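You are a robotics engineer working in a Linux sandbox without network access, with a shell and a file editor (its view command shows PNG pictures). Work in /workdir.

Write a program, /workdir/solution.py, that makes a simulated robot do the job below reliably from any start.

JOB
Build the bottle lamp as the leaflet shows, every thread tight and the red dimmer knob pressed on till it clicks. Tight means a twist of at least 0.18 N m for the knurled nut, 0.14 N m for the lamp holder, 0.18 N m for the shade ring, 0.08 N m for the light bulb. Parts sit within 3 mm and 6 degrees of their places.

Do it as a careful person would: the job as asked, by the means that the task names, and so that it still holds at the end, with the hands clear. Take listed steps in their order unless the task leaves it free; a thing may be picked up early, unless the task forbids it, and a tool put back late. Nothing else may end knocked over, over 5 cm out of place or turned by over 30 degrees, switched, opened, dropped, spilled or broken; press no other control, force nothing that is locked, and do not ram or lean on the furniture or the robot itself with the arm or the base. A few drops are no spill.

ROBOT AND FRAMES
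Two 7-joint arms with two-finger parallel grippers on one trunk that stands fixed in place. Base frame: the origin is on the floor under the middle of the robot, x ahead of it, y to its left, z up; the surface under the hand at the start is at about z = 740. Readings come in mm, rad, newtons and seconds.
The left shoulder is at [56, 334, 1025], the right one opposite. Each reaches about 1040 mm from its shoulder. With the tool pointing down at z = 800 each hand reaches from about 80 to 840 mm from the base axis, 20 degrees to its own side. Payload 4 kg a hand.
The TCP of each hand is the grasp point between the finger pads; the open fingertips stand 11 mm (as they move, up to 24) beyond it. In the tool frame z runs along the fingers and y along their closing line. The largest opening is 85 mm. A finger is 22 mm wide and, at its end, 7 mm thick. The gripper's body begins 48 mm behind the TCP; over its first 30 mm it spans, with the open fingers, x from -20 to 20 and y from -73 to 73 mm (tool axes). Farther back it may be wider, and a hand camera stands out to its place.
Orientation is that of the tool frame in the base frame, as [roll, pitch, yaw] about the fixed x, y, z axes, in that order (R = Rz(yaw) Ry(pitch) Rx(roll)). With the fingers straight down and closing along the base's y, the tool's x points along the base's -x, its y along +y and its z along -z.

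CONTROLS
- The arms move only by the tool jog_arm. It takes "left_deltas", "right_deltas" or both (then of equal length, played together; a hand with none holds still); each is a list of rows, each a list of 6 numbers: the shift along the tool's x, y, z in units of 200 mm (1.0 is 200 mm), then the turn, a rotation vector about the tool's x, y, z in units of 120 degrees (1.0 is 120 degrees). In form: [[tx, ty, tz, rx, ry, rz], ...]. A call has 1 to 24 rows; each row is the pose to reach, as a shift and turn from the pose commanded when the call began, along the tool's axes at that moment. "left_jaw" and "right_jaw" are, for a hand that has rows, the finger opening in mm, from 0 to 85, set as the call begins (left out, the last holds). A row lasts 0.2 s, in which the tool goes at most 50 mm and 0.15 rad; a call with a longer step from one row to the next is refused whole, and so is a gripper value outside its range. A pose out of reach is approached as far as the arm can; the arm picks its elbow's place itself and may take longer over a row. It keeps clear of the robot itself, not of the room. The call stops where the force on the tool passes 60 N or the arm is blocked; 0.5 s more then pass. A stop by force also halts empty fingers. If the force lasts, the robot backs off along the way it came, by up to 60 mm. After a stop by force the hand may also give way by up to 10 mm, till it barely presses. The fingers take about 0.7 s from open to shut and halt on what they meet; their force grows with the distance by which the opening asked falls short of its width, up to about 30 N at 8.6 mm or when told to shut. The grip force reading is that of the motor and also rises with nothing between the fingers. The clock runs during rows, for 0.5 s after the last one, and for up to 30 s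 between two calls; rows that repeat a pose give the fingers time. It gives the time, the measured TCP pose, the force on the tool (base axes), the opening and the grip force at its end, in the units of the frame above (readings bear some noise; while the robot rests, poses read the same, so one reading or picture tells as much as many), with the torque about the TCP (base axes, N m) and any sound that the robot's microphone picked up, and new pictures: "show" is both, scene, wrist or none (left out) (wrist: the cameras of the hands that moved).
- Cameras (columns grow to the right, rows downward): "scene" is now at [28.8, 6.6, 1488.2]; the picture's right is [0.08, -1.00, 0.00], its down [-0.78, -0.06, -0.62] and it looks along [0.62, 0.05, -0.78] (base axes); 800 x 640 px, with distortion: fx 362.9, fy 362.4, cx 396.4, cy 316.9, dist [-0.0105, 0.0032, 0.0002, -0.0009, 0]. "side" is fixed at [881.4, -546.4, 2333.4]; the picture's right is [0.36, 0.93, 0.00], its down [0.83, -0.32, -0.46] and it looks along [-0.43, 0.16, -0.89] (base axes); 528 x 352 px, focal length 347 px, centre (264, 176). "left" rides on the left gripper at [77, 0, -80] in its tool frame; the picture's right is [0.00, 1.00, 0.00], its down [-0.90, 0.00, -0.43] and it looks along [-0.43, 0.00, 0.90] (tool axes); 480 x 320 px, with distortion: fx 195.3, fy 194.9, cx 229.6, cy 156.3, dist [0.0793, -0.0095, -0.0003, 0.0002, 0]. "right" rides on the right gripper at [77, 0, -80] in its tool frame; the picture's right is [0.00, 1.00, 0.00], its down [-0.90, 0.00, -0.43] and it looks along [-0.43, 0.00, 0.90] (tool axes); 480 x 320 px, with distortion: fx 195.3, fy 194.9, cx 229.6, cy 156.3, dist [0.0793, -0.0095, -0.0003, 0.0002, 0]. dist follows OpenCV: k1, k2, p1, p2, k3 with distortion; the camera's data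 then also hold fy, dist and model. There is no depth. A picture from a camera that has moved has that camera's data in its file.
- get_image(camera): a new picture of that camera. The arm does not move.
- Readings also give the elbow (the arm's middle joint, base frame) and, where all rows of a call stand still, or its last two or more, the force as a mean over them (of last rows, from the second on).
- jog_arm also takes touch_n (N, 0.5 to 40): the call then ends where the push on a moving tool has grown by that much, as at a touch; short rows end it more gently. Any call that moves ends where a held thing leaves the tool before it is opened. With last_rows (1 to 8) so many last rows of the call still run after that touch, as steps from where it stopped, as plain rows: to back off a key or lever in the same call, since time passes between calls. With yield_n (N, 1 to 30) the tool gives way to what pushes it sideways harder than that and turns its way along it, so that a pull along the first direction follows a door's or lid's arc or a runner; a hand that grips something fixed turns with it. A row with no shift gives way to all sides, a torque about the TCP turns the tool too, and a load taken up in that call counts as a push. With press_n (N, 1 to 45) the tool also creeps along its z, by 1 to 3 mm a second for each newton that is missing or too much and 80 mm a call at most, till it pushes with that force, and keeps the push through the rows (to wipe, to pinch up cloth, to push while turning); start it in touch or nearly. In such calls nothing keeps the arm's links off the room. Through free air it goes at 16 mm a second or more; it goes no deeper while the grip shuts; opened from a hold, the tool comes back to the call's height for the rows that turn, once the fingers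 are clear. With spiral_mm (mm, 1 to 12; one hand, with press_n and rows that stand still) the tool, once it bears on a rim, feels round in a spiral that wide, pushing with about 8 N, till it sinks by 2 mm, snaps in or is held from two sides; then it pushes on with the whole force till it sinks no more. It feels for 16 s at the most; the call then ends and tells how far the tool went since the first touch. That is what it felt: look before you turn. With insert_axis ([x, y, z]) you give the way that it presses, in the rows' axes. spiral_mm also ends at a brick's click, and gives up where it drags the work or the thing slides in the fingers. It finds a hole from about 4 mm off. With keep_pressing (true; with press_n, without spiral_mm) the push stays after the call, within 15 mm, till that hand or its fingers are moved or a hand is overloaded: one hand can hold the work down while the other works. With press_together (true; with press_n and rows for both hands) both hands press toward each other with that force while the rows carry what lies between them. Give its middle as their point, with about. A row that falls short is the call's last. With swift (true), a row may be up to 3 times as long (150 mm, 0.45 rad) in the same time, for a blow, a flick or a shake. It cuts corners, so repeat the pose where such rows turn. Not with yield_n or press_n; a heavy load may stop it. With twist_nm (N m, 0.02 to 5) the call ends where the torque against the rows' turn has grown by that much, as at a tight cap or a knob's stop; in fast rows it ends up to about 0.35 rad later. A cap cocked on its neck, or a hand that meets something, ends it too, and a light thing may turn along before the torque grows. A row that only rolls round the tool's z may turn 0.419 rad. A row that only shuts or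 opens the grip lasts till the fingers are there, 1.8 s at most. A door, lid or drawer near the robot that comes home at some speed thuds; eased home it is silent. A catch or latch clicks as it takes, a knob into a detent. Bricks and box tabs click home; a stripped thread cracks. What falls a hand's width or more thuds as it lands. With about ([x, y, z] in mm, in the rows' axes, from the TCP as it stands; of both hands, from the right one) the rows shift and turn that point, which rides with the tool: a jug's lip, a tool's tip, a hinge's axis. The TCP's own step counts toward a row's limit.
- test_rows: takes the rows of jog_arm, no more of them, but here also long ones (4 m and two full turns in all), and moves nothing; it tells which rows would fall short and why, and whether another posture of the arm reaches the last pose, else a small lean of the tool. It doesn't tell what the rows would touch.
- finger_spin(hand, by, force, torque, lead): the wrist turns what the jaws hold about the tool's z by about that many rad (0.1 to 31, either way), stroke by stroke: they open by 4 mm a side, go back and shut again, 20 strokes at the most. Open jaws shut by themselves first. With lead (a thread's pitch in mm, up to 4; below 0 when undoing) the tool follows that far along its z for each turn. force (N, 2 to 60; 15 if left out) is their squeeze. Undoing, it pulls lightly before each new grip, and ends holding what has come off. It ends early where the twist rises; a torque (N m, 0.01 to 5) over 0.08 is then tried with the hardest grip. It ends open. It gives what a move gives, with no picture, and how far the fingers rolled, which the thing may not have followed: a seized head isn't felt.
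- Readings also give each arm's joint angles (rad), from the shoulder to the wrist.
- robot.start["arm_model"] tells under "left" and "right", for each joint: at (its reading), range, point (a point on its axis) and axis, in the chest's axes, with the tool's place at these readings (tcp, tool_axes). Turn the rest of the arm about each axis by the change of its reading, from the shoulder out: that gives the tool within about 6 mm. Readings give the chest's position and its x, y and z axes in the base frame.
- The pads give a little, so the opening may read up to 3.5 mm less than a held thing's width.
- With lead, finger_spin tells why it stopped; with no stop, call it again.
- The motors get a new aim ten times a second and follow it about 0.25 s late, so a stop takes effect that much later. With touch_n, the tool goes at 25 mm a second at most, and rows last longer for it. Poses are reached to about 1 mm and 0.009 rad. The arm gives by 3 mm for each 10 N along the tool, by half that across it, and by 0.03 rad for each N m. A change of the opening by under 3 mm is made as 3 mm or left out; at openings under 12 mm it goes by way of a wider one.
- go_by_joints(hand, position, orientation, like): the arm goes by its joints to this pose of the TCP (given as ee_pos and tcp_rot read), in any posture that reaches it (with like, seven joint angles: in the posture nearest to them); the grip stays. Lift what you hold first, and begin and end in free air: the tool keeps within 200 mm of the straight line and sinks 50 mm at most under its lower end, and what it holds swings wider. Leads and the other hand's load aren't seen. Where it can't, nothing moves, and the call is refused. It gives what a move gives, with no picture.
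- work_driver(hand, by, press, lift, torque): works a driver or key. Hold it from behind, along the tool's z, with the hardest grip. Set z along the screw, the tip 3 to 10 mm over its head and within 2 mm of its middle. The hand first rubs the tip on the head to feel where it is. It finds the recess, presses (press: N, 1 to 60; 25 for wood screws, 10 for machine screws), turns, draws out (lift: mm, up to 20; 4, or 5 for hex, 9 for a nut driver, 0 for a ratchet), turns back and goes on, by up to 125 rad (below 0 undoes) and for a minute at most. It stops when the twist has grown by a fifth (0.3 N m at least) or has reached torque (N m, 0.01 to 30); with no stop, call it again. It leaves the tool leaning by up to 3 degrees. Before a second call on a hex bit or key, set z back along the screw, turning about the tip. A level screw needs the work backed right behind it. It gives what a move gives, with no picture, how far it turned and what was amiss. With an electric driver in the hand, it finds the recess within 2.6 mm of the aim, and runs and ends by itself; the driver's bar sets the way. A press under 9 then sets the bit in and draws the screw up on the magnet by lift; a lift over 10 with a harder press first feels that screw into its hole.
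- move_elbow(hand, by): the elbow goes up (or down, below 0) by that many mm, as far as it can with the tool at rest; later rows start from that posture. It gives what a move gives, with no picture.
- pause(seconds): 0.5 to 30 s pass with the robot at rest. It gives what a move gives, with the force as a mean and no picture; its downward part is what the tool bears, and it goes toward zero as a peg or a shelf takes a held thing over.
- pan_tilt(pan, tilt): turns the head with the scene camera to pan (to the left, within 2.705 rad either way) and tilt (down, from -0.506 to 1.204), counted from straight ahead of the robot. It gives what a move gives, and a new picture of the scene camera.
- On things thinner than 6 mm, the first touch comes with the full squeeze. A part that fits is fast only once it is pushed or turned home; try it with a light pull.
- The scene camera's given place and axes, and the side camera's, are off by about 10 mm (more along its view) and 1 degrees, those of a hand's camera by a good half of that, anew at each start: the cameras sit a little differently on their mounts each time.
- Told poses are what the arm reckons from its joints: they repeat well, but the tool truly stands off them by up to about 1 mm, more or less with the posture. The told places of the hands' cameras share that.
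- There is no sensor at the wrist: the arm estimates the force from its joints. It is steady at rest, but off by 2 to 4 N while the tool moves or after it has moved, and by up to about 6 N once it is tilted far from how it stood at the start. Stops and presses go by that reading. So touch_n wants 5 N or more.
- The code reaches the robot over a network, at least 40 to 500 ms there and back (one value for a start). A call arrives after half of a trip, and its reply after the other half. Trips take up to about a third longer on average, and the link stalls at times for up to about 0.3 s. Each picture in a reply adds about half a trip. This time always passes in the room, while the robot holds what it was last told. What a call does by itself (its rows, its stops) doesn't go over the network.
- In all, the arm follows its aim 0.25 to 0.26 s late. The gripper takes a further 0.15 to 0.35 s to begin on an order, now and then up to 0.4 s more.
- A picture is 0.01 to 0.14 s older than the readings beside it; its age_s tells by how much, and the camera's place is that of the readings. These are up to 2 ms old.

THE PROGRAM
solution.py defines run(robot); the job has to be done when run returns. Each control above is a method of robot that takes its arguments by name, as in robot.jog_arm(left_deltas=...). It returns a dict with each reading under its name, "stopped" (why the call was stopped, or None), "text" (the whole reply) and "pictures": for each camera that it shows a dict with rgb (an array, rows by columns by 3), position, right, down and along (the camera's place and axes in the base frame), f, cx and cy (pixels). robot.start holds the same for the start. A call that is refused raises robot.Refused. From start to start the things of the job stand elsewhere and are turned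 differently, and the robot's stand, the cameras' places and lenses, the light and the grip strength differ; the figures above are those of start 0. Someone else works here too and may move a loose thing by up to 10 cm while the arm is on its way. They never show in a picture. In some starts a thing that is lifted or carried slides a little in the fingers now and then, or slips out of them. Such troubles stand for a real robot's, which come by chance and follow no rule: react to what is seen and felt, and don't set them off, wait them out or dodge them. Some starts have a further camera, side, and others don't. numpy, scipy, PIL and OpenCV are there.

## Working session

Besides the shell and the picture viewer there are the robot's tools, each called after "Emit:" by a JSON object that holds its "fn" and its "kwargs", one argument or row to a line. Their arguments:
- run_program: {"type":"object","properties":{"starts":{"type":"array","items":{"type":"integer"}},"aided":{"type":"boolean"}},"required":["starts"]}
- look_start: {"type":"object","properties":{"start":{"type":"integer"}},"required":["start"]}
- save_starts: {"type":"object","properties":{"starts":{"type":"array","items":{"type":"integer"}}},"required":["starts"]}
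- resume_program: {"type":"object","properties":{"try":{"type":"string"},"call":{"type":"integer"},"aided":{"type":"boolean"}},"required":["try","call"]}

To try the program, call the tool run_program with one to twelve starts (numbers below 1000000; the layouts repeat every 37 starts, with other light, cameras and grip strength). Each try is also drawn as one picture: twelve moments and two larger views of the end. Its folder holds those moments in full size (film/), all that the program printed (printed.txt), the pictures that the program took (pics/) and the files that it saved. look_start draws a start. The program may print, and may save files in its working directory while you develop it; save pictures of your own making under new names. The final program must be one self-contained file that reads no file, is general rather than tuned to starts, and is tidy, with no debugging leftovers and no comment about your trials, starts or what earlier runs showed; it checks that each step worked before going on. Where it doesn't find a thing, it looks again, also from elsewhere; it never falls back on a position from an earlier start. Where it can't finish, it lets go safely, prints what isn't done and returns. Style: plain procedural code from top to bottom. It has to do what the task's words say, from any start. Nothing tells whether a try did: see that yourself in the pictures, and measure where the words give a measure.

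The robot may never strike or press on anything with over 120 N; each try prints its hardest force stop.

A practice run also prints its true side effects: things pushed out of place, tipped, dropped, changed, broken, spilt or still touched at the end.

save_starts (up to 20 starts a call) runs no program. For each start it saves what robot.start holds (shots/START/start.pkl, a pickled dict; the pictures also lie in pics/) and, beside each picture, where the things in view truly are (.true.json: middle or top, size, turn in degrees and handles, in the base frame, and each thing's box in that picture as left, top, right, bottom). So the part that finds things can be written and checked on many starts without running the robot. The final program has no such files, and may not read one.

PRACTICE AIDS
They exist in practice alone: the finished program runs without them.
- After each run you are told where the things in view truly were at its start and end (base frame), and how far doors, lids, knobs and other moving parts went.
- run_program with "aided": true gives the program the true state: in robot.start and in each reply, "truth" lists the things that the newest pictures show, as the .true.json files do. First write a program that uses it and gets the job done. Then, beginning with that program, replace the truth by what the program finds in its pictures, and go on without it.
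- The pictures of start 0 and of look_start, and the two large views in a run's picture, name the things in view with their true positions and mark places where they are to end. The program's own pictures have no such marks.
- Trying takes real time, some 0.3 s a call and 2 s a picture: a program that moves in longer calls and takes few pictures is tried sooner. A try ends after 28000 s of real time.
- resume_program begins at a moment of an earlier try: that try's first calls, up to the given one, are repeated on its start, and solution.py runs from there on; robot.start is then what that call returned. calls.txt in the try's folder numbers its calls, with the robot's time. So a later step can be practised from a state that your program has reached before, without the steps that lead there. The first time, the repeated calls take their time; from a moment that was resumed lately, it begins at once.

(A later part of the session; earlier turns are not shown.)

```bash
cd /workdir; cat src/a_base.py src/b_motion.py
```

```text
"""Builds the bottle lamp of the leaflet with two arms and their hand cameras.

Lengths are in mm and angles in degrees unless a name says otherwise.
"""
import itertools
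import re

import cv2
import numpy as np
from scipy.optimize import least_squares
from scipy.spatial.transform import Rotation

UP = np.array([0.0, 0.0, 1.0])
HANDS = ("left", "right")
TABLE_Z = 740.0
BOARD_Z = 749.0
BOARD_HALF = (170.0, 430.0)
FOOT_TOP = 777.0
SHAFT_RADIUS = 52.0
TRAVEL_Z = 915.0
HOVER = 12.0

# The leaflet's steps: the height of each part's underside on the lamp, and the top of what it goes onto.
STEPS = {
    "knob": (777.0, 786.0), "cup": (777.0, 978.0), "bottle": (781.5, 978.0), "collar": (873.5, 978.0),
    "cap": (893.5, 978.0), "yellow bead": (906.5, 978.0), "spacer": (928.5, 978.0), "green bead": (938.5, 978.0),
    "nut": (956.5, 978.0), "holder": (970.0, 978.0), "carrier": (992.0, 1022.0), "ring": (1001.0, 1022.0),
    "bulb": (1003.0, 1022.0), "shade": (995.0, 1072.0),
}

# How far each thread runs, its pitch, the twist (N m) for it, and how high above the part's underside the fingertips go.
THREADS = {"nut": (10.5, 1.5, 0.26, 2.5), "holder": (5.0, 1.5, 0.21, 27.0), "ring": (6.0, 2.0, 0.26, 2.5),
           "bulb": (8.0, 2.5, 0.12, 35.0)}

# The stretch of each part, from its underside, that the pads hold, and the best angle between tool and axis.
GRIPS = {
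    "foot": (165, 195, 55), "knob": (3, 14, 25), "cup": (0.5, 12.5, 55), "bottle": (92, 120, 35), "collar": (0.5, 13, 30),
    "cap": (0.5, 9.5, 30), "yellow bead": (9, 13, 30), "spacer": (0.5, 9.5, 30), "green bead": (7, 11, 30),
    "nut": (0.5, 10.5, 20), "holder": (25, 52, 30), "carrier": (0.5, 8.5, 10), "ring": (0.5, 11.5, 20),
    "bulb": (46, 50, 30), "shade": (100, 110, 25),
}

STATE = {}


class StepFailed(Exception):
    """A step did not work out; the caller may try it again."""


# ---------------------------------------------------------------- geometry

def unit(v):
    v = np.asarray(v, float)
    return v / np.maximum(np.linalg.norm(v, axis=-1, keepdims=True), 1e-12)


def wrap(angle):
    return (np.asarray(angle) + 180.0) % 360.0 - 180.0


def heading(v):
    return float(np.degrees(np.arctan2(v[1], v[0])))


def level(angle):
    return np.array([np.cos(np.radians(angle)), np.sin(np.radians(angle)), 0.0])


def angle_between(a, b):
    return float(np.degrees(np.arccos(np.clip(unit(a) @ unit(b), -1, 1))))


def tool_rot(azimuth, tilt=0.0, roll=0.0):
    """Tool pointing down with its camera toward azimuth; tilt swings the fingers that way."""
    angles = np.stack(np.broadcast_arrays(azimuth, roll, -np.asarray(tilt, float)), -1)
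    return Rotation.from_euler("ZXY", angles, degrees=True).as_matrix() @ np.diag([1.0, -1.0, -1.0])


def turned_by(angles):
    """Rotations about the upward direction."""
    return Rotation.from_rotvec(np.radians(angles)[..., None] * UP).as_matrix()


def frame_along(axis, start=UP):
    """The least rotation that takes the direction start to axis."""
    cross = np.cross(start, axis)
    if np.linalg.norm(cross) < 1e-9:
        return np.eye(3) if axis @ start > 0 else np.diag([1.0, -1.0, -1.0])
    return Rotation.from_rotvec(unit(cross) * np.arctan2(np.linalg.norm(cross), axis @ start)).as_matrix()


def leaning(azimuth, tilt):
    return level(azimuth) * np.sin(np.radians(tilt)) + UP * np.cos(np.radians(tilt))


def apart(a, b):
    """Level distance between points."""
    return np.linalg.norm(np.asarray(a)[..., :2] - np.asarray(b)[..., :2], axis=-1)


def circle(radius, count):
    return radius * np.array([level(angle) for angle in np.arange(count) * 360 / count])


def combinations(*values):
    return [grid.ravel().astype(float) for grid in np.meshgrid(*values, indexing="ij")]


def jitter(count):
    """Noise for the merits of choices, so that a step that is tried again is done in another way."""
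    return 3.0 * min(STATE["setbacks"], 3) * STATE["random"].random(count)

# ---------------------------------------------------------------- the robot's calls

def call(control, **arguments):
    """Calls the robot, keeps its readings, and notices a click, a catch letting go, or a part leaving the fingers."""
    reply = getattr(STATE["robot"], control)(**arguments)
    if "left_ee_pos" in reply:
        STATE["reply"] = reply
    for sound in re.findall("snap|click|pop", " ".join(re.findall("^heard.*", reply["text"], re.M))):
        STATE["clicked"] = sound != "pop"
    for hand, hold in list(STATE["held"].items()):
        if opening(hand) < grip_width(hold["name"]) / 2 or hand + " hand): the held thing left" in (reply["stopped"] or ""):
            del STATE["held"][hand]
            STATE["fallen"].add(hold["name"])
            STATE["lost at"][hold["name"]] = pose(hand)[0]
            raise StepFailed("it slipped out of the fingers")
    return reply


def pose(hand):
    reply = STATE["reply"]
    return (np.array(reply[hand + "_ee_pos"], float),
            Rotation.from_euler("xyz", reply[hand + "_tcp_rot"]).as_matrix())


def opening(hand):
    return float(STATE["reply"][hand + "_grip_width"])


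def other_hand(hand):
    return HANDS[1 - HANDS.index(hand)]


def jog(hand, poses, jaw=None, **options):
    """Plays up to 24 poses, each a position and an orientation, in one call."""
    origin, axes = STATE["aim"].get(hand) or pose(hand)
    rows = [np.r_[axes.T @ (p - origin) / 200.0,
                  Rotation.from_matrix(axes.T @ r).as_rotvec() / np.radians(120)].tolist() for p, r in poses]
    options[hand + "_deltas"] = rows
    if jaw is not None:
        options[hand + "_jaw"] = float(np.clip(jaw, 0, 85))
    reply = call("jog_arm", **options)
    position, rot = pose(hand)
    arrived = (np.linalg.norm(position - poses[-1][0]) < 2.5 and not reply["stopped"] and "press_n" not in options
               and Rotation.from_matrix(rot.T @ poses[-1][1]).magnitude() < 0.025)
    STATE["aim"][hand] = poses[-1] if arrived else None
    return arrived


def aim(hand):
    """The pose that the hand was last told to hold."""
    return STATE["aim"].get(hand) or pose(hand)


def line(start, end, step=45.0, turn=7.5):
    """Evenly spaced poses after start up to end."""
    rotvec = Rotation.from_matrix(start[1].T @ end[1]).as_rotvec()
    count = max(1, int(np.ceil(max(np.linalg.norm(end[0] - start[0]) / step, np.degrees(np.linalg.norm(rotvec)) / turn))))
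    return [(start[0] + (end[0] - start[0]) * s, start[1] @ Rotation.from_rotvec(rotvec * s).as_matrix())
            for s in np.arange(1, count + 1) / count]


def play(hand, poses, jaw=None, **options):
    """Plays any number of poses; tells whether the hand got to the last one."""
    for first in range(0, len(poses), 24):
        if not jog(hand, poses[first:first + 24], jaw, **options):
            gap = np.linalg.norm(pose(hand)[0] - poses[first:first + 24][-1][0])
            if STATE["reply"]["stopped"] or gap > 8 or first + 24 >= len(poses):
                return False
        jaw = None
    return True


def move(hand, position, rot=None, jaw=None, step=45.0, **options):
    start = aim(hand)
    end = (np.asarray(position, float), start[1] if rot is None else rot)
    return play(hand, line(start, end, step), jaw, **options)


def shift(hand, by, **options):
    return move(hand, aim(hand)[0] + np.asarray(by, float), **options)


def set_jaw(hand, width):
    jog(hand, [aim(hand)], width)
    return opening(hand)


# ---------------------------------------------------------------- reach

def arm_model(start, hand):
    model = start["arm_model"][hand]
    chest, axes = np.array(start["chest position"]), np.array(start["chest axes"]).T
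    points = np.array(model["point"]) @ axes.T + chest
    tcp = axes @ np.array(model["tcp"]) + chest
    return {"at": np.array(model["at"]), "range": np.array(model["range"]), "points": points, "tcp": tcp,
            "axes": unit(np.array(model["axis"]) @ axes.T),
            "rot": Rotation.from_matrix(axes @ np.array(model["tool_axes"]).T).as_matrix(),
            "shoulder": np.array([points[0, 0], points[0, 1], points[1, 2]]),
            "upper": np.linalg.norm(points[3] - points[1]), "fore": np.linalg.norm(points[5] - points[3]),
            "wrist": np.linalg.norm(tcp - points[5])}


def forward(hand, joints):
    """Tool positions and orientations for rows of joint angles (rad)."""
    arm = STATE["arms"][hand]
    rots, offsets = np.tile(np.eye(3), (len(joints), 1, 1)), np.zeros((len(joints), 3))
    for point, axis, angles in zip(arm["points"], arm["axes"], (joints - arm["at"]).T):
        turns = Rotation.from_rotvec(axis * angles[:, None]).as_matrix()
        offsets = offsets + (rots @ (point - turns @ point)[..., None])[..., 0]
        rots = rots @ turns
    return rots @ arm["tcp"] + offsets, rots @ arm["rot"]


def elbow_up(hand, positions, rots, flip=1):
    """Elbows, wrists and joint angles (rad) with the elbow at its highest; flip is the sign of joint 6."""
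    arm = STATE["arms"][hand]
    wrists = positions - arm["wrist"] * rots[:, :, 2]
    out = wrists - arm["shoulder"]
    span, flat = np.linalg.norm(out, axis=1), np.hypot(out[:, 0], out[:, 1])
    upper, fore = arm["upper"], arm["fore"]
    bend = np.arccos(np.clip((span ** 2 - upper ** 2 - fore ** 2) / (2 * upper * fore), -1, 1))
    lean = np.arctan2(flat, out[:, 2]) - np.arctan2(fore * np.sin(bend), upper + fore * np.cos(bend))
    swing = np.arctan2(out[:, 1], out[:, 0])
    ahead = np.stack([np.cos(swing), np.sin(swing), 0 * swing], 1)
    elbows = arm["shoulder"] + upper * (ahead * np.sin(lean)[:, None] + UP * np.cos(lean)[:, None])
    forearm = Rotation.from_euler("ZY", np.stack([swing, lean + bend], 1)).as_matrix()
    local = forearm.transpose(0, 2, 1) @ rots @ np.diag([-1.0, -1.0, 1.0])
    pitch = flip * np.arccos(np.clip(local[:, 2, 2], -1, 1))
    twist = np.arctan2(flip * local[:, 1, 2], flip * local[:, 0, 2])
    spin = np.arctan2(flip * local[:, 2, 1], -flip * local[:, 2, 0])
    mirror = 1.0 if hand == "left" else -1.0
    return elbows, wrists, np.stack([-mirror * swing, lean, 0 * lean, bend, mirror * twist, pitch, mirror * spin], 1)


def reach_margin(hand, positions, rots, flip):
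    """How far (about rad) each pose stays inside the comfortable joint ranges; below 0 it is not used."""
    _, wrists, joints = elbow_up(hand, positions, rots, flip)
    arm = STATE["arms"][hand]
    span = np.linalg.norm(wrists - arm["shoulder"], axis=1)
    inward = wrists[:, 1] * (-1.0 if hand == "left" else 1.0)
    return np.min([(arm["upper"] + arm["fore"] - 12 - span) / 80, 2.42 - joints[:, 3], 1.95 - np.abs(joints[:, 5]),
                   np.abs(joints[:, 5]) - 0.15, 2.75 - np.abs(joints[:, 6]), 2.5 - np.abs(joints[:, 4]),
                   2.0 - np.abs(joints[:, 0]), joints[:, 1] + 0.7,
                   (np.hypot(wrists[:, 0], wrists[:, 1]) - 230) / 100, (230 - inward) / 100], axis=0)


def reach_merit(hand, stations, rots):
    """For each orientation, how easily one posture of the arm serves all its stations: up to 10, or -inf."""
    margins = [np.min([reach_margin(hand, positions, rots, flip) for positions in stations], axis=0) for flip in (1, -1)]
    return np.max([np.where(margin > 0, 40 * np.minimum(margin, 0.25) - price, -np.inf)
                   for margin, price in zip(margins, (0, 5))], axis=0)


def joints_now(hand):
    return np.array(STATE["reply"][hand + "_joint angles"], float)


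def go_by_joints(hand, position, rot, flip=1):
    STATE["aim"][hand] = None
    try:
        call("go_by_joints", hand=hand, position=position.tolist(),
             orientation=Rotation.from_matrix(rot).as_euler("xyz").tolist(),
             like=elbow_up(hand, position[None], rot[None], flip)[2][0].tolist())
    except STATE["robot"].Refused:
        return False
    return np.linalg.norm(pose(hand)[0] - position) < 5


# ---------------------------------------------------------------- clearance

def fingertip(width):
    """How far the fingertips stand beyond the TCP at this opening."""
    return 24.0 - 57.15 + np.sqrt(57.15 ** 2 - (width / 2 - 5.5) ** 2)


def hand_spheres(width):
    """Spheres (x, y, z, radius in the tool frame) that stand for the hand; the first 24 are its fingers."""
    half, tip = width / 2, fingertip(width)
    fingers = [(x, side * (half + out), tip - back, radius) for side in (-1, 1)
               for out, back, radius, xs in ((3.7, 3.5, 3.7, (-7.3, 0, 7.3)), (7, 12, 7, (-4.5, 0, 4.5)),
                                             (7, 22, 7.5, (-4.5, 0, 4.5)), (9, 33, 9, (-5, 0, 5))) for x in xs]
    links = [(x, side * y, z, radius) for side in (-1, 1) for x in (-6, 6)
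             for y, z, radius in ((half + 14, tip - 47, 13), (half / 2 + 34, tip - 62, 14),
                                  (half / 4 + 48, -60, 15), (half / 2 + 15, -55, 14))]
    body = [(0, y, -68, 20) for y in (-30, 0, 30)] + [(0, 0, -122, 42)] + [(0, 0, z, 47) for z in (-165, -210, -260, -309)]
    box = [(-47, y, z, 12) for y in (-13, 13) for z in (-91, -112)] + [(-54, y, -85, 4) for y in (-18, 0, 18)]
    camera = [(80, y, -100, 21) for y in (-6, 6)] + [(52, 0, -115, 10)] + [(62, y, -156, 22) for y in (-28, 0, 28)]
    return np.array(fingers + links + body + box + camera, float)


def seen_from(thing, points):
    """Level coordinates of points in the frame of the board or the leaflet."""
    return np.moveaxis((np.asarray(points)[..., :2] - STATE[thing]["centre"]) @ STATE[thing]["axes"], -1, 0)


def floor_height(points):
    """Height of the board or the table under these points."""
    x, y = seen_from("board", points)
    return np.where((np.abs(x) <= BOARD_HALF[0]) & (np.abs(y) <= BOARD_HALF[1]), BOARD_Z, TABLE_Z)


def corner_gap(a, b):
    """Distance from a solid that is bounded two ways, given how far outside each bound a point lies."""
    return np.hypot(np.maximum(a, 0), np.maximum(b, 0)) + np.minimum(np.maximum(a, b), 0)


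def post_gaps(centres, radii, posts):
    """Gaps, up to 40, between spheres and upright posts (x, y, radius, bottom, top)."""
    x, y, z = np.moveaxis(centres, -1, 0).astype(np.float32)
    gaps = np.zeros_like(x) + (radii + 40).astype(np.float32)
    near = np.max(radii) + 40
    low, high = centres.reshape(-1, 3).min(0) - near, centres.reshape(-1, 3).max(0) + near
    for px, py, radius, bottom, top in np.asarray(posts, np.float32):
        if low[0] - radius < px < high[0] + radius and low[1] - radius < py < high[1] + radius and low[2] < top and bottom < high[2]:
            gaps = np.minimum(gaps, corner_gap(np.hypot(x - px, y - py) - radius, np.maximum(z - top, bottom - z)))
    return gaps - radii


def floor_gaps(centres, radii):
    x, y = seen_from("board", centres)
    beside = np.maximum(np.abs(x) - BOARD_HALF[0], np.abs(y) - BOARD_HALF[1])
    return np.minimum(centres[..., 2] - TABLE_Z, corner_gap(beside, centres[..., 2] - BOARD_Z)) - radii


def thing_gaps(centres, radii, posts):
    """Gaps between spheres and the posts, the leaflet, and the cloths at either end of the table."""
    x, y = seen_from("board", centres)
    behind, along = seen_from("leaflet", centres)
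    height = centres[..., 2]
    cloths = np.max([np.where(y > 0, 460, 500) - np.abs(y), 50 - x, height - 800], axis=0)
    leaflet = np.max([0.5 * (height - TABLE_Z) - 0.866 * behind - 3, height - 1012, np.abs(along) - 225], axis=0)
    return np.minimum(np.minimum(cloths, leaflet) - radii, post_gaps(centres, radii, posts))


def placed(spheres, positions, rots):
    return positions[:, None] + spheres[:, :3] @ rots.transpose(0, 2, 1), spheres[:, 3]


def hand_gaps(positions, rots, width, posts):
    """Least gaps of the fingers to the floor, of the fingers to things, and of the rest of the hand to either."""
    fingers, rest = (placed(spheres, positions, rots) for spheres in np.split(hand_spheres(width), [24]))
    return (floor_gaps(*fingers).min(1), thing_gaps(*fingers, posts).min(1),
            np.minimum(floor_gaps(*rest), thing_gaps(*rest, posts)).min(1))


def forearm_gaps(hand, positions, rots, posts):
    elbows, wrists, _ = elbow_up(hand, positions, rots)
    centres = wrists[:, None] + (elbows - wrists)[:, None] * np.array([0.2, 0.4, 0.6, 0.8, 1.0])[:, None]
    return np.minimum(floor_gaps(centres, 62.0), thing_gaps(centres, np.full(5, 62.0), posts)).min(1)


def clearance(hand, positions, rots, width, posts):
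    """Least gap of the hand, its load and the forearm to anything."""
    gaps = [*hand_gaps(positions, rots, width, posts), forearm_gaps(hand, positions, rots, posts)]
    if hand in STATE["held"]:
        load = placed(STATE["held"][hand]["spheres"], positions, rots)
        gaps.append(np.minimum(floor_gaps(*load), thing_gaps(*load, posts)).min(1))
    return np.min(gaps, axis=0)


# ---------------------------------------------------------------- travel

def stacked(poses):
    return np.array([p for p, _ in poses]), np.array([r for _, r in poses])


def joint_line(hand, start, end, flips):
    """Closely spaced poses of the tool as the joints go evenly from one pose to the other."""
    joints = [elbow_up(hand, p[None], r[None], flip)[2][0] for (p, r), flip in zip((start, end), flips)]
    share = np.linspace(0, 1, 8 + int(25 * np.abs(joints[1] - joints[0]).max()))[:, None]
    positions, rots = forward(hand, joints[0] + share * (joints[1] - joints[0]))
    positions += (start[0] - positions[0]) * (1 - share) + (end[0] - positions[-1]) * share
    return list(zip(positions[1:-1], rots[1:-1])) + [end]


def thin_out(start, poses):
    """Poses along the same path, as far apart as rows may be."""
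    positions, rots = stacked([start] + poses)
    turns = Rotation.from_matrix(rots[:-1].transpose(0, 2, 1) @ rots[1:]).as_rotvec()
    steps = np.maximum(np.linalg.norm(np.diff(positions, axis=0), axis=1) / 46, np.linalg.norm(turns, axis=1) / 0.138)
    way = np.r_[0, np.cumsum(steps + 1e-9)]
    rows = []
    for mark in np.linspace(0, way[-1], int(np.ceil(way[-1])) + 1)[1:-1]:
        k = np.searchsorted(way, mark) - 1
        share = (mark - way[k]) / (way[k + 1] - way[k])
        rows.append((positions[k] + share * (positions[k + 1] - positions[k]),
                     rots[k] @ Rotation.from_rotvec(share * turns[k]).as_matrix()))
    return rows + [poses[-1]]


def plan_path(hand, goal, flips, width):
    """A short path in three legs (up, across, down) that is in reach and keeps clear of things."""
    start, posts = aim(hand), obstacles()
    shoulder = STATE["arms"][hand]["shoulder"]
    ends = clearance(hand, *stacked([start, goal]), width, posts)
    far = np.linalg.norm((goal[0] - start[0])[:2]) > 120

    def risk(poses):
        positions, rots = stacked(poses)
        gaps = clearance(hand, positions, rots, width, posts)
        usual = np.minimum(ends[0] - 2 + 0.15 * np.linalg.norm(positions - start[0], axis=1),
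                           ends[1] - 2 + 0.15 * np.linalg.norm(positions - goal[0], axis=1))
        if (gaps < np.minimum(usual - 2, 5.0)).any():
            return np.inf
        return 25.0 * max(0.0, (np.minimum(usual, 24.0) - gaps).max())

    def legs(end, flip):
        inward = unit((shoulder - end[0]) * [1, 1, 0])
        back = unit(-end[1][:, 2] * [1, 1, 0])
        lowest = min(0.0, reach_margin(hand, *stacked([end]), flip)[0]) - 0.05
        found = [(0.0, [end])]
        for rise in (50, 110, 180, 260, 340, 420):
            for aside in (0 * UP, 70 * back, 100 * inward, 200 * inward, -100 * inward):
                knee, top = (end[0] + min(rise, 50) * UP, end[1]), (end[0] + rise * UP + aside, end[1])
                poses = [end] + line(end, knee, 12.0) + line(knee, top, 12.0)
                if top[0][2] < 1260 and reach_margin(hand, *stacked(poses), flip).min() > lowest:
                    found.append((rise + np.linalg.norm(aside) + risk(poses), poses))
        return [(cost + 4 * far * max(0.0, TRAVEL_Z - poses[-1][0][2]), poses) for cost, poses in found if np.isfinite(cost)]

    ups, downs = legs(start, flips[0]), legs(goal, flips[1])
    routes = sorted(((a + b + np.linalg.norm(up[-1][0] - down[-1][0]), up, down) for a, up in ups for b, down in downs),
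                    key=lambda route: route[0])
    best, best_cost = None, np.inf
    for cost, up, down in routes[:40] + routes[40::max(1, len(routes) // 120)]:
        if cost >= best_cost:
            break
        across = joint_line(hand, up[-1], down[-1], flips)
        cost += risk(across[::2] + across[-1:])
        if cost < best_cost:
            best, best_cost = (up, across, down[::-1]), cost
    return best


def raise_elbow(hand):
    lack = elbow_up(hand, *stacked([pose(hand)]))[0][0, 2] - STATE["reply"][hand + "_elbow"][2]
    if lack > 25:
        STATE["aim"][hand] = None
        call("move_elbow", hand=hand, by=float(lack + 20))


def travel(hand, position, rot, jaw=None, onward=()):
    """Takes the hand to a pose along a clear path, in a posture that can go on by the onward offsets."""
    goal = (np.asarray(position, float), rot)
    if not STATE["parked"][other_hand(hand)]:
        park(other_hand(hand))
    STATE["parked"][hand] = False
    positions = goal[0] + np.array([0 * UP, *onward])
    margins = {flip: reach_margin(hand, positions, np.array([rot] * len(positions)), flip).min() for flip in (1, -1)}
    for attempt in range(3):
        flip = 1 if joints_now(hand)[5] >= 0 else -1
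        flips = (flip, flip if margins[flip] > min(0.1, margins[-flip]) else -flip)
        route = plan_path(hand, goal, flips, max(opening(hand), jaw or 0))
        if route is None:
            raise StepFailed("no clear way for the %s hand" % hand)
        up, across, down = route
        if flips[0] != flips[1] or attempt:
            if len(up) > 1 or jaw is not None:
                play(hand, thin_out(up[0], up), jaw)
            if not go_by_joints(hand, *across[-1], flips[1]):
                play(hand, thin_out(aim(hand), across))
            arrived = play(hand, thin_out(aim(hand), down))
        else:
            arrived = play(hand, thin_out(up[0], up + across + down), jaw)
        if STATE["reply"]["stopped"]:
            raise StepFailed("the %s hand was stopped on its way" % hand)
        if arrived or np.linalg.norm(pose(hand)[0] - goal[0]) < 4:
            raise_elbow(hand)
            return
    raise StepFailed("the %s hand does not get to its pose" % hand)


def rest_pose(hand):
    return np.array([370.0, 500.0 if hand == "left" else -500.0, 1060.0]), tool_rot(0.0)


def park(hand):
    """Takes a hand out to its side, where it is not in the other one's way."""
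    was, STATE["parked"][other_hand(hand)] = STATE["parked"][other_hand(hand)], True
    try:
        travel(hand, *rest_pose(hand))
        STATE["parked"][hand] = True
    finally:
        STATE["parked"][other_hand(hand)] = was
```

```bash
cd /workdir; cat src/c_shapes.py src/d_vision.py
```

```text
# ---------------------------------------------------------------- the parts

def turned(*loops):
    """Section of a turned part from counter-clockwise loops of (radius, height), its middle put at height 0.

    Each row is a corner, the step to the next one, that face's normal and the normal of the face before.
    """
    rows = []
    for loop in loops:
        corners = np.array(loop, float)
        steps = np.roll(corners, -1, 0) - corners
        normals = unit(steps[:, ::-1] * [1, -1])
        rows.append(np.hstack([corners, steps, normals, np.roll(normals, 1, 0)]))
    section = np.vstack(rows)
    section[:, 1] -= section[:, 1].max() / 2
    return section


def tube(inner, outer, height, bottom=0.0):
    return [(inner, bottom), (outer, bottom), (outer, bottom + height), (inner, bottom + height)]


def bead(radius, height, end):
    bulge = np.linspace(-1, 1, 7)
    flank = zip(np.sqrt(radius ** 2 - (radius ** 2 - end ** 2) * bulge ** 2), (bulge + 1) * height / 2)
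    return [(5.6, 0), *flank, (5.6, height)]


SHAPES = {
    "foot": turned([(0, 0), (71, 0), (72, 23.6), (68.2, 28), (4.8, 28), (4.8, 229), (0, 229)]),
    "knob": turned([(3, 0), (10.3, 0), (10.4, 14.3), (8.9, 16), (0, 16), (0, 10), (3, 10)]),
    "cup": turned([(5.5, 0), (29.3, 0), (29.7, 12.7), (27.7, 12.7), (27.3, 4.5), (5.5, 4.5)]),
    "bottle": turned([(5.5, 0), (25.8, 0), (25.8, 72), (24.4, 79.7), (20.8, 86), (13, 90), (12.8, 120), (5.5, 120)]),
    "collar": turned(tube(14.8, 18.2, 13.4)),
    "cap": turned([(14, 0), (16.8, 0), (16.8, 9.5), (10, 13), (5.4, 13), (5.4, 8), (14, 8)]),
    "yellow bead": turned(bead(16.05, 22, 11.5)),
    "spacer": turned(tube(5.5, 10.9, 10)),
    "green bead": turned(bead(13.4, 18, 9.4)),
    "nut": turned(tube(5.1, 13.2, 11)),
    "holder": turned([(5.2, 0), (12, 0), (16.4, 4.7), (16.9, 18), (20.8, 18), (20.8, 22), (13.9, 22), (13.7, 52),
                      (6.6, 52), (6.6, 33), (0, 33), (0, 8), (5.2, 8)]),
    "carrier": turned(tube(14.7, 20.8, 8.8)),
    "ring": turned(tube(14.6, 20, 11.6)),
    "bulb": turned([(0, 0), (2.7, 0), (5.4, 2.5), (5.4, 19), (6.8, 19.5), (19.4, 39), (21.1, 48), (19.4, 56), (14.6, 62.7),
                    (7.9, 67), (0, 69)]),
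    "shade": turned([(68.8, 0), (69.8, 0), (44.7, 92), (43.7, 92)], [(0, 100), (9, 100), (9, 110.3), (3.8, 116), (0, 116)]),
}

# Ranges of redness, blueness, tint and lightness, all in logs of the board's colour.
MATERIALS = {
    "red": [(0.42, 9, -0.3, 0.7, -9, 9, -9, 9)],
    "blue": [(-9, -0.33, 0.55, 9, -9, 9, -9, 9)],
    "green": [(-9, -0.36, -9, 0.0, -9, 9, -9, 9)],
    "yellow": [(-0.09, 0.045, -9, -0.52, -9, 9, -9, 9)],
    "brass": [(0.04, 0.4, -9, -0.27, -9, 9, -9, 9), (-0.2, 0.1, -9, 0.1, -9, 9, 0.33, 9)],
    "white": [(-9, 9, 0.13, 0.38, -0.05, 0.07, -0.7, 9)],
    "black": [(-9, 9, 0.02, 0.4, -0.09, 0.08, -9, -0.42)],
    "walnut": [(-9, 0.36, -0.25, 0.35, 0.075, 9, -9, -0.1)],
    "twine": [(0.03, 0.18, -0.33, -0.055, -9, 0.07, -9, -0.08)],
    "cream": [(-0.11, -0.03, 0.0, 0.14, -9, 9, -9, 9)],
}

# What each part is made of, and the tilts at which it can rest.
LOOKS = {
    "foot": ("walnut", (0,)), "shade": ("cream", (0, 75.5, 180)), "bottle": ("blue", (0, 90)),
    "cup": ("brass", (0, 180, 90)), "carrier": ("brass", (0, 180)), "bulb": ("white", (71, 0)),
    "holder": ("white", (103, 0, 180)), "knob": ("red", (0, 180, 90)), "green bead": ("green", (0, 90)),
    "yellow bead": ("yellow", (0, 90)), "cap": ("brass", (0, 180, 90)), "ring": ("black", (0, 90)),
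    "nut": ("white", (0, 90)), "spacer": ("white", (0, 90)), "collar": ("twine", (0, 90)),
}
SYMMETRIC = ("collar", "yellow bead", "spacer", "green bead", "nut", "ring")
SPOKED = ("carrier", "shade")


def half_height(name):
    return SHAPES[name][:, 1].max()


def radius_of(name):
    return SHAPES[name][:, 0].max()


def size_of(name):
    return float(np.hypot(*SHAPES[name][:, :2].T).max())


def reach_along(name, axis, direction):
    """How far the part extends from its middle in a direction."""
    cosine = np.clip(axis @ direction, -1, 1)
    return (SHAPES[name][:, :2] @ [np.sqrt(1 - cosine ** 2), cosine]).max()


def girth(section, heights):
    """The outer radius of a turned shape at these heights."""
    share = (np.asarray(heights, float)[..., None] - section[:, 1]) / np.where(section[:, 3] == 0, 1e-9, section[:, 3])
    return np.where((share >= 0) & (share <= 1), section[:, 0] + share * section[:, 2], 0).max(-1)


def grip_width(name):
    return 2 * float(girth(SHAPES[name], np.mean(GRIPS[name][:2]) - half_height(name)))


def slices(section, tolerance):
    """Stacked cylinders (radius, bottom, top) that enclose a turned shape within a tolerance."""
    heights = np.arange(section[:, 1].min() + 0.25, section[:, 1].max(), 0.5)
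    found = []
    for height, radius in zip(heights, girth(section, heights)):
        if found and max(found[-1][0], radius) - min(found[-1][3], radius) < tolerance * (1 + radius / 30):
            found[-1] = [max(found[-1][0], radius), found[-1][1], height + 0.25, min(found[-1][3], radius)]
        else:
            found.append([radius, height - 0.25, height + 0.25, radius])
    return np.array(found)[:, :3]


def spoke_points(name, place, radii):
    """Points on the four spokes of the carrier or the shade."""
    height = -2.5 if name == "carrier" else 33.0
    spokes = np.array([place["spoke"], np.cross(place["axis"], place["spoke"])])
    return place["centre"] + height * place["axis"] + (np.vstack([spokes, -spokes])[:, None] * np.array(radii)[:, None]).reshape(-1, 3)


def upright(centre, turn=45.0):
    """A place: the middle of a part, its axis and, for what has spokes, the direction of one."""
    return {"centre": np.asarray(centre, float), "axis": UP, "spoke": level(turn)}


def lying(centre, axis):
    return {"centre": centre, "axis": axis, "spoke": frame_along(axis)[:, 0]}


def carried(place, rot, position=0 * UP):
    """A place that is turned about the origin and then shifted."""
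    return {"centre": position + rot @ place["centre"], "axis": rot @ place["axis"], "spoke": rot @ place["spoke"]}


def posts_of(name, place, tolerance=2.2):
    """Upright cylinders (x, y, radius, bottom, top) that enclose a part."""
    cosine = abs(place["axis"][2])
    sine = np.sqrt(max(1 - cosine ** 2, 0))
    posts = []
    for radius, bottom, top in slices(SHAPES[name], tolerance):
        cuts = np.linspace(bottom, top, 2 + int((top - bottom) * sine / 12))
        for low, high in zip(cuts, cuts[1:]):
            x, y, z = place["centre"] + place["axis"] * (low + high) / 2
            extent = (high - low) / 2 * cosine + radius * sine
            posts.append((x, y, radius + (high - low) / 2 * sine * (0.25 + 0.75 * cosine), z - extent, z + extent))
    if name == "carrier":
        posts += [(x, y, 4.0, z - 2, z + 2) for x, y, z in spoke_points(name, place, np.arange(23, 76, 7))]
        posts += [(x, y, 5.0, z - 7, z + 7) for x, y, z in spoke_points(name, place, [78]) + 5 * place["axis"]]
    return posts


def spheres_of(name, place):
    """Spheres (x, y, z, radius) that stand for a part."""
    rows = []
    for x, y, radius, bottom, top in posts_of(name, upright(0 * UP, 0.0)):
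        size = min(radius, max((top - bottom) / 2, 3.0), 14.0)
        ring = radius - size
        angles = np.linspace(0, 360, 1 + int(4 * ring / max(size, 6)), endpoint=False)
        heights = np.linspace(bottom + size, top - size, max(1, int(np.ceil((top - bottom) / (1.6 * max(size, 8))))))
        rows += [(*(np.array([x, y, height]) + ring * level(angle)), size) for angle in angles for height in heights]
    rows = np.array(rows)
    frame = np.array([place["spoke"], np.cross(place["axis"], place["spoke"]), place["axis"]])
    return np.c_[place["centre"] + rows[:, :3] @ frame, rows[:, 3]]


# ---------------------------------------------------------------- cameras

CAMERA_PLACE = np.array([77.0, 0.0, -80.0])
CAMERA_AXES = Rotation.from_euler("YZ", [-25.5, 90], degrees=True).as_matrix()


def make_view(picture, hand, tool, width):
    return {"hand": hand, "rgb": picture["rgb"].astype(np.float32), "tool": tool, "width": width,
            "focal": np.array([picture["f"], picture.get("fy", picture["f"])], float),
            "middle": np.array([picture["cx"], picture["cy"]], float),
            "dist": np.array(picture.get("dist", np.zeros(5)), float),
            "told": (tool[0] + tool[1] @ CAMERA_PLACE, tool[1] @ CAMERA_AXES)}


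def eye_of(view, mount=None):
    """Place and axes of the camera, corrected by the error of its mount (shift, rotation vector)."""
    mount = STATE["mounts"][view["hand"]] if mount is None else mount
    position, axes = view["told"]
    return position + axes @ mount[:3], axes @ Rotation.from_rotvec(np.radians(mount[3:])).as_matrix()


def project(view, points, eye=None):
    position, axes = eye or eye_of(view)
    local = (np.asarray(points, float) - position) @ axes
    flat = np.clip(local[..., :2] / np.maximum(local[..., 2:], 1e-3), -1.9, 1.9)
    x, y, (k1, k2, p1, p2, k3) = flat[..., 0], flat[..., 1], view["dist"]
    r2 = np.minimum(x * x + y * y, 3.0)
    scale = 1 + r2 * (k1 + r2 * (k2 + r2 * k3))
    bent = np.stack([x * scale + 2 * p1 * x * y + p2 * (r2 + 2 * x * x), y * scale + p1 * (r2 + 2 * y * y) + 2 * p2 * x * y], -1)
    return bent * view["focal"] + view["middle"]


def sample(image, pixels):
    pixels = np.asarray(pixels, np.float32)
    if pixels.size == 0:
        return np.zeros(pixels.shape[:-1] + image.shape[2:], np.float32)
    rows = pixels.reshape(-1, pixels.shape[-2], 2)
    values = cv2.remap(image, rows[..., 0], rows[..., 1], cv2.INTER_LINEAR, borderMode=cv2.BORDER_REPLICATE)
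    return values.reshape(pixels.shape[:-1] + image.shape[2:])


def open_sight(view):
    """Mask of the picture: 1 where the hand itself is not in the way."""
    half, tip = view["width"] / 2, fingertip(view["width"])
    pieces = [[(11.5, half - 0.3, tip + 0.5), (11.5, half + 8, tip), (11.5, half - 0.3, tip - 40), (11.5, half + 8, tip - 40)],
              [(9, half + 7, tip - 7), (9, half + 14, tip - 9), (12, half + 17, tip - 40), (12, half, tip - 40)],
              [(15, half + 1, tip - 38), (15, half + 30, tip - 39), (16, half / 2 + 52, tip - 66), (20, 66, -75), (20, 12, -70), (18, 9, -56)],
              [(16, 0, -47), (16, 30, -47), (20, 0, -75), (20, 30, -75)], [(34, 0, -66), (30, 30, -66), (0, 0, -66)]]
    mask = np.ones(view["rgb"].shape[:2], np.float32)
    for piece in pieces:
        for side in (-1, 1):
            corners = np.vstack([np.array(piece) * [x, side, 1] for x in (-1, 1)])
            pixels = project(view, view["tool"][0] + corners @ view["tool"][1].T)
            cv2.fillConvexPoly(mask, cv2.convexHull((pixels * 8).astype(np.int32)), 0, shift=3)
    mask[[0, 1, -2, -1]] = mask[:, [0, 1, -2, -1]] = 0
    return mask


def hidden(eye, points, posts):
    """Which points the posts hide from the eye."""
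    posts = np.asarray(posts).reshape(-1, 5)
    rays = eye - points
    offsets = posts[:, :2] - points[..., None, :2]
    ends = np.sort((posts[:, 3:] - points[..., None, 2:]) / (rays[..., None, 2:] + 1e-9), -1)
    nearest = (offsets * rays[..., None, :2]).sum(-1) / ((rays[..., :2] ** 2).sum(-1, keepdims=True) + 1e-9)
    nearest = np.clip(nearest, np.maximum(ends[..., 0], 0), np.minimum(ends[..., 1], 1))
    gaps = np.linalg.norm(offsets - nearest[..., None] * rays[..., None, :2], axis=-1)
    return ((gaps < posts[:, 2]) & (ends[..., 1] > 0) & (ends[..., 0] < 1)).any(-1)


def in_sight(view, points, blockers=()):
    """Which points lie in the picture and are hidden neither by the hand nor by these posts."""
    if "open" not in view:
        view["open"] = open_sight(view)
    seen = sample(view["open"], project(view, points)) > 0.5
    return seen & ~hidden(eye_of(view)[0], points, blockers) if len(blockers) else seen


def blocking(views, centre, radius, posts):
    """Those of the posts that stand near a line of sight to a ball."""
    posts = np.asarray(posts).reshape(-1, 5)
    grown = posts + radius * np.array([0, 0, 1, -1, 1])
    eyes = np.array([eye_of(view)[0] for view in views])
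    return posts[[hidden(eyes, centre[None], post).any() for post in grown]]


def material_map(view, material):
    """For each pixel, how well its colour suits the material, from 0 to 1."""
    if material not in view:
        red, green, blue = np.log(cv2.GaussianBlur(view["rgb"], (0, 0), 0.6) / STATE["wood"][view["hand"]] + 0.06).transpose(2, 0, 1)
        features = ((red - green, 0.04), (blue - green, 0.07), (red - green + 0.45 * (blue - green), 0.03), (green, 0.2))
        view[material] = np.max([np.prod([np.clip(np.minimum(value - low, high - value) / soft + 0.5, 0, 1)
                                          for (value, soft), low, high in zip(features, box[::2], box[1::2])], axis=0)
                                 for box in MATERIALS[material]], axis=0).astype(np.float32)
    return view[material]


# ---------------------------------------------------------------- outlines

def crossings(section, points, rays):
    """Distances along the rays at which they cross the surface of a turned shape (nan for none)."""
    start, step, normal = section[:, :2], section[:, 2:4], section[:, 4:6]
    rise = (normal * start).sum(1) - normal[:, 1] * points[:, 2:]
    climb = -normal[:, 1] * rays[:, 2:]
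    flat = normal[:, 0] ** 2
    a = climb ** 2 - flat * (rays[:, :2] ** 2).sum(1)[:, None]
    b = rise * climb - flat * (points[:, :2] * rays[:, :2]).sum(1)[:, None]
    c = rise ** 2 - flat * (points[:, :2] ** 2).sum(1)[:, None]
    square = b * b - a * c
    root = np.sqrt(np.where(square > -1e-6, np.maximum(square, 0), np.nan))
    far = (-b + np.array([-1, 1])[:, None, None] * root) / np.where(np.abs(a) < 1e-9, 1e-9, a)
    hits = points[:, None] + far[..., None] * rays[:, None]
    offset = np.stack([np.hypot(hits[..., 0], hits[..., 1]), hits[..., 2]], -1) - start
    share = (offset * step).sum(-1) / (step ** 2).sum(1)
    real = (share >= 0) & (share <= 1) & (np.abs((offset * normal).sum(-1)) < 0.05) & (start[:, 0] + start[:, 0] + step[:, 0] > 0)
    return np.where(real, far, np.nan).transpose(1, 0, 2).reshape(len(points), -1)


def outline(view, section, centre, axis, blockers=(), spacing=2.0):
    """Visible edges of a turned shape: points, their outward directions, and which have the background behind them."""
    eye = eye_of(view)[0]
    across = np.cross(axis, eye - centre + 1e-6)
    frame = np.array([np.cross(unit(across), axis), unit(across), axis])
    eye = frame @ (eye - centre)
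    gap = spacing * np.linalg.norm(eye) / view["focal"][0]
    rows = []
    for corner, step, normal, before in section.reshape(-1, 4, 2):
        radius, height = corner
        if radius > 0:
            convex = before[0] * normal[1] - before[1] * normal[0] > 0
            angles = np.linspace(-np.pi, np.pi, int(np.clip(2 * np.pi * radius / gap, 16, 140)), endpoint=False)
            toward = np.stack([eye[0] * np.cos(angles) - radius, np.full(len(angles), eye[2] - height)], 1)
            faces = (toward @ before > 0).astype(int) + (toward @ normal > 0)
            edge = ((faces == 1) & convex) | ((faces == 2) & (before @ normal < 0.5))
            rows += [(angle, radius, height, *unit(before + normal), 1) for angle in angles[edge]]
        cosine = (normal @ [radius, height - eye[2]]) / max(normal[0] * eye[0], 1e-9)
        if normal[0] > 0.01 and abs(cosine) < 1:
            count = int(np.clip(np.linalg.norm(step) / gap * np.sqrt(1 - cosine ** 2) * eye[0] / np.linalg.norm(eye), 1, 40))
            rows += [(side * np.arccos(cosine), *(corner + (i + 0.5) / count * step), *normal, 0)
                     for i in range(count) for side in (-1, 1)]
    angle, radius, height, out, up, rim = np.array(rows).T
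    radial = np.stack([np.cos(angle), np.sin(angle), 0 * angle], 1)
    points = radial * radius[:, None] + UP * height[:, None]
    outward = radial * out[:, None] + UP * up[:, None]
    rays = unit(eye - points)
    far = crossings(section, points + 0.2 * outward, rays)
    square = unit(np.cross(np.cross(UP, radial), rays))
    outward = np.where(rim[:, None] > 0, square * np.where((square * outward).sum(1) < 0, -1, 1)[:, None], outward)
    points, outward = centre + points @ frame, outward @ frame
    keep = ~(far > 0).any(1) & in_sight(view, points, blockers)
    return points[keep], outward[keep], ~(far < 0).any(1)[keep]


def surface(view, section, centre, axis, blockers=()):
    """Visible points on the faces of a turned shape, and the share of its picture that each stands for."""
    frame = frame_along(axis).T
    eye = frame @ (eye_of(view)[0] - centre)
    gap = max(3.0, np.abs(section[:, :2]).max() / 7)
    rows = []
    for start, step, normal, _ in section.reshape(-1, 4, 2):
        length = np.linalg.norm(step)
        count = int(np.ceil(length / gap))
        for radius, height in start + step * (np.arange(count)[:, None] + 0.5) / count:
            rows += [(angle, radius, height, *normal, radius * length / count)
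                     for angle in (np.arange(14) + len(rows) % 3 / 3) * np.pi / 7]
    angle, radius, height, out, up, area = np.array(rows).T
    radial = np.stack([np.cos(angle), np.sin(angle), 0 * angle], 1)
    points, normals = radial * radius[:, None] + UP * height[:, None], radial * out[:, None] + UP * up[:, None]
    facing = (normals * unit(eye - points)).sum(1)
    front = (facing > 0.2) & (area > 0)
    points, normals, area = points[front], normals[front], (area * facing ** 2)[front]
    keep = ~(crossings(section, points + 0.2 * normals, unit(eye - points)) > 0).any(1)
    points, area = centre + points[keep] @ frame, area[keep] / area[keep].sum()
    keep = in_sight(view, points, blockers)
    return points[keep], area[keep]


def in_picture(view, points, outward):
    """Pixels of edge points and the directions across their edges."""
    eye = eye_of(view)
    pixels = project(view, points, eye)
    along = unit(project(view, points + 0.5 * np.cross(outward, unit(eye[0] - points)), eye) - pixels)
    return pixels, np.stack([along[:, 1], -along[:, 0]], 1)


def contrast(inner, outer):
    """How different two colours are, with a change of hue counting for more than a change of light."""
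    change = (inner - outer) / (0.5 * (inner + outer).mean(-1, keepdims=True) + 25)
    hue = inner / (inner.mean(-1, keepdims=True) + 15) - outer / (outer.mean(-1, keepdims=True) + 15)
    return np.sqrt(0.2 * (change ** 2).sum(-1) + (hue ** 2).sum(-1))


def trace(view, points, outward, reach):
    """Looks across an expected outline for the real one: its pixels, their directions and weights."""
    pixels, normals = in_picture(view, points, outward)
    if len(points) == 0:
        return pixels, normals, np.zeros(0)
    offsets = np.arange(-reach - 2.25, reach + 2.3, 0.25)
    lines = pixels[:, None] + offsets[:, None] * normals[:, None]
    aside = 0.7 * normals[:, None, ::-1] * [-1, 1]
    colours = (sample(view["rgb"], lines - aside) + sample(view["rgb"], lines) + sample(view["rgb"], lines + aside)) / 3
    strength, offsets = contrast(colours[:, :-6], colours[:, 6:]), offsets[3:-3]
    peaks = (strength[:, 4:-4] >= strength[:, 3:-5]) & (strength[:, 4:-4] > strength[:, 5:-3])
    liked = np.sqrt(strength[:, 4:-4]) * peaks * np.exp(-0.5 * (offsets[4:-4] / reach) ** 2)
    best, rows = liked.argmax(1) + 4, np.arange(len(points))
    window = best[:, None] + np.arange(-4, 5)
    changes = (colours[:, :-6] - colours[:, 6:])[rows[:, None], window]
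    slopes = (changes * unit(changes[:, 4:5])).sum(-1)
    slopes = np.maximum(slopes - 0.8 * slopes.max(1, keepdims=True), 0) + 1e-9
    found = (slopes * offsets[window]).sum(1) / slopes.sum(1)
    return pixels + found[:, None] * normals, normals, np.clip(strength[rows, best] / 0.15, 0, 1) * (liked.max(1) > 0)


def edge_votes(view, outlines, normals):
    """For each outline, given in pixels, how much of it lies on edges of the picture."""
    strength = contrast(sample(view["rgb"], outlines - 0.8 * normals), sample(view["rgb"], outlines + 0.8 * normals))
    return np.tanh(strength / 0.3).mean(1)


def disc(radius, step):
    ticks = np.arange(-int(radius / step), int(radius / step) + 1) * step
    grid = np.stack(np.meshgrid(ticks, ticks), -1).reshape(-1, 2)
    return grid[np.hypot(grid[:, 0], grid[:, 1]) <= radius]


def slide(view, section, centre, axis, radius, blockers=()):
    """Moves a shape on the level, by up to radius, to where its outline lies best on the picture's edges."""
    points, outward, _ = outline(view, section, centre, axis, blockers, 3.0)
    if len(points) < 6:
        return centre
    moves = np.pad(disc(radius, radius / 12), ((0, 0), (0, 1)))
    pixels, normals = in_picture(view, points, outward)
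    return centre + moves[edge_votes(view, project(view, points + moves[:, None]), normals).argmax()]


def misfit(view, points, found, eye=None):
    pixels, normals, weights = found
    return ((project(view, points, eye) - pixels) * normals).sum(1) * weights


def refine(views, section, centre, axis, slack, lean=(0, 0), reaches=(2.0, 1.25), blockers=(), frame=None):
    """Fits a shape to the edges in the views.

    slack tells how far it may be from the guess along the frame's axes, lean how far it may tilt from
    the frame's z and how far it may swing round it.
    """
    guess = (np.asarray(centre, float), np.asarray(axis, float))
    frame = np.eye(3) if frame is None else frame
    pivot = unit(np.cross(frame[:, 2], guess[1]) + 1e-6 * frame[:, 0])
    sideways = np.array([pivot, np.cross(guess[1], pivot)]).T
    scale = np.r_[slack, np.radians(lean)]

    def moved(change):
        change = change * scale
        return guess[0] + frame @ change[:3], Rotation.from_rotvec(sideways @ change[3:]).as_matrix()

    change, support = np.zeros(5), 0.0
    for reach in reaches:
        centre, turn = moved(change)
        traced = []
        for view in views:
            points, outward, _ = outline(view, section, centre, turn @ guess[1], blockers)
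            if len(points) > 5:
                traced.append((view, (points - centre) @ turn, trace(view, points, outward, reach), eye_of(view)))
        if not traced:
            return guess[0], guess[1], 0.0

        def errors(change):
            centre, turn = moved(change)
            return np.concatenate([misfit(view, centre + local @ turn.T, found, eye) for view, local, found, eye in traced] + [0.7 * change])

        fit = least_squares(errors, change, loss="cauchy", f_scale=0.3 * reach, max_nfev=12)
        change = fit.x
        weights = np.concatenate([found[2] for _, _, found, _ in traced])
        support = float(np.mean(weights * (np.abs(fit.fun[:-5]) < 0.8 * weights)))
    centre, turn = moved(change)
    return centre, turn @ guess[1], support
```

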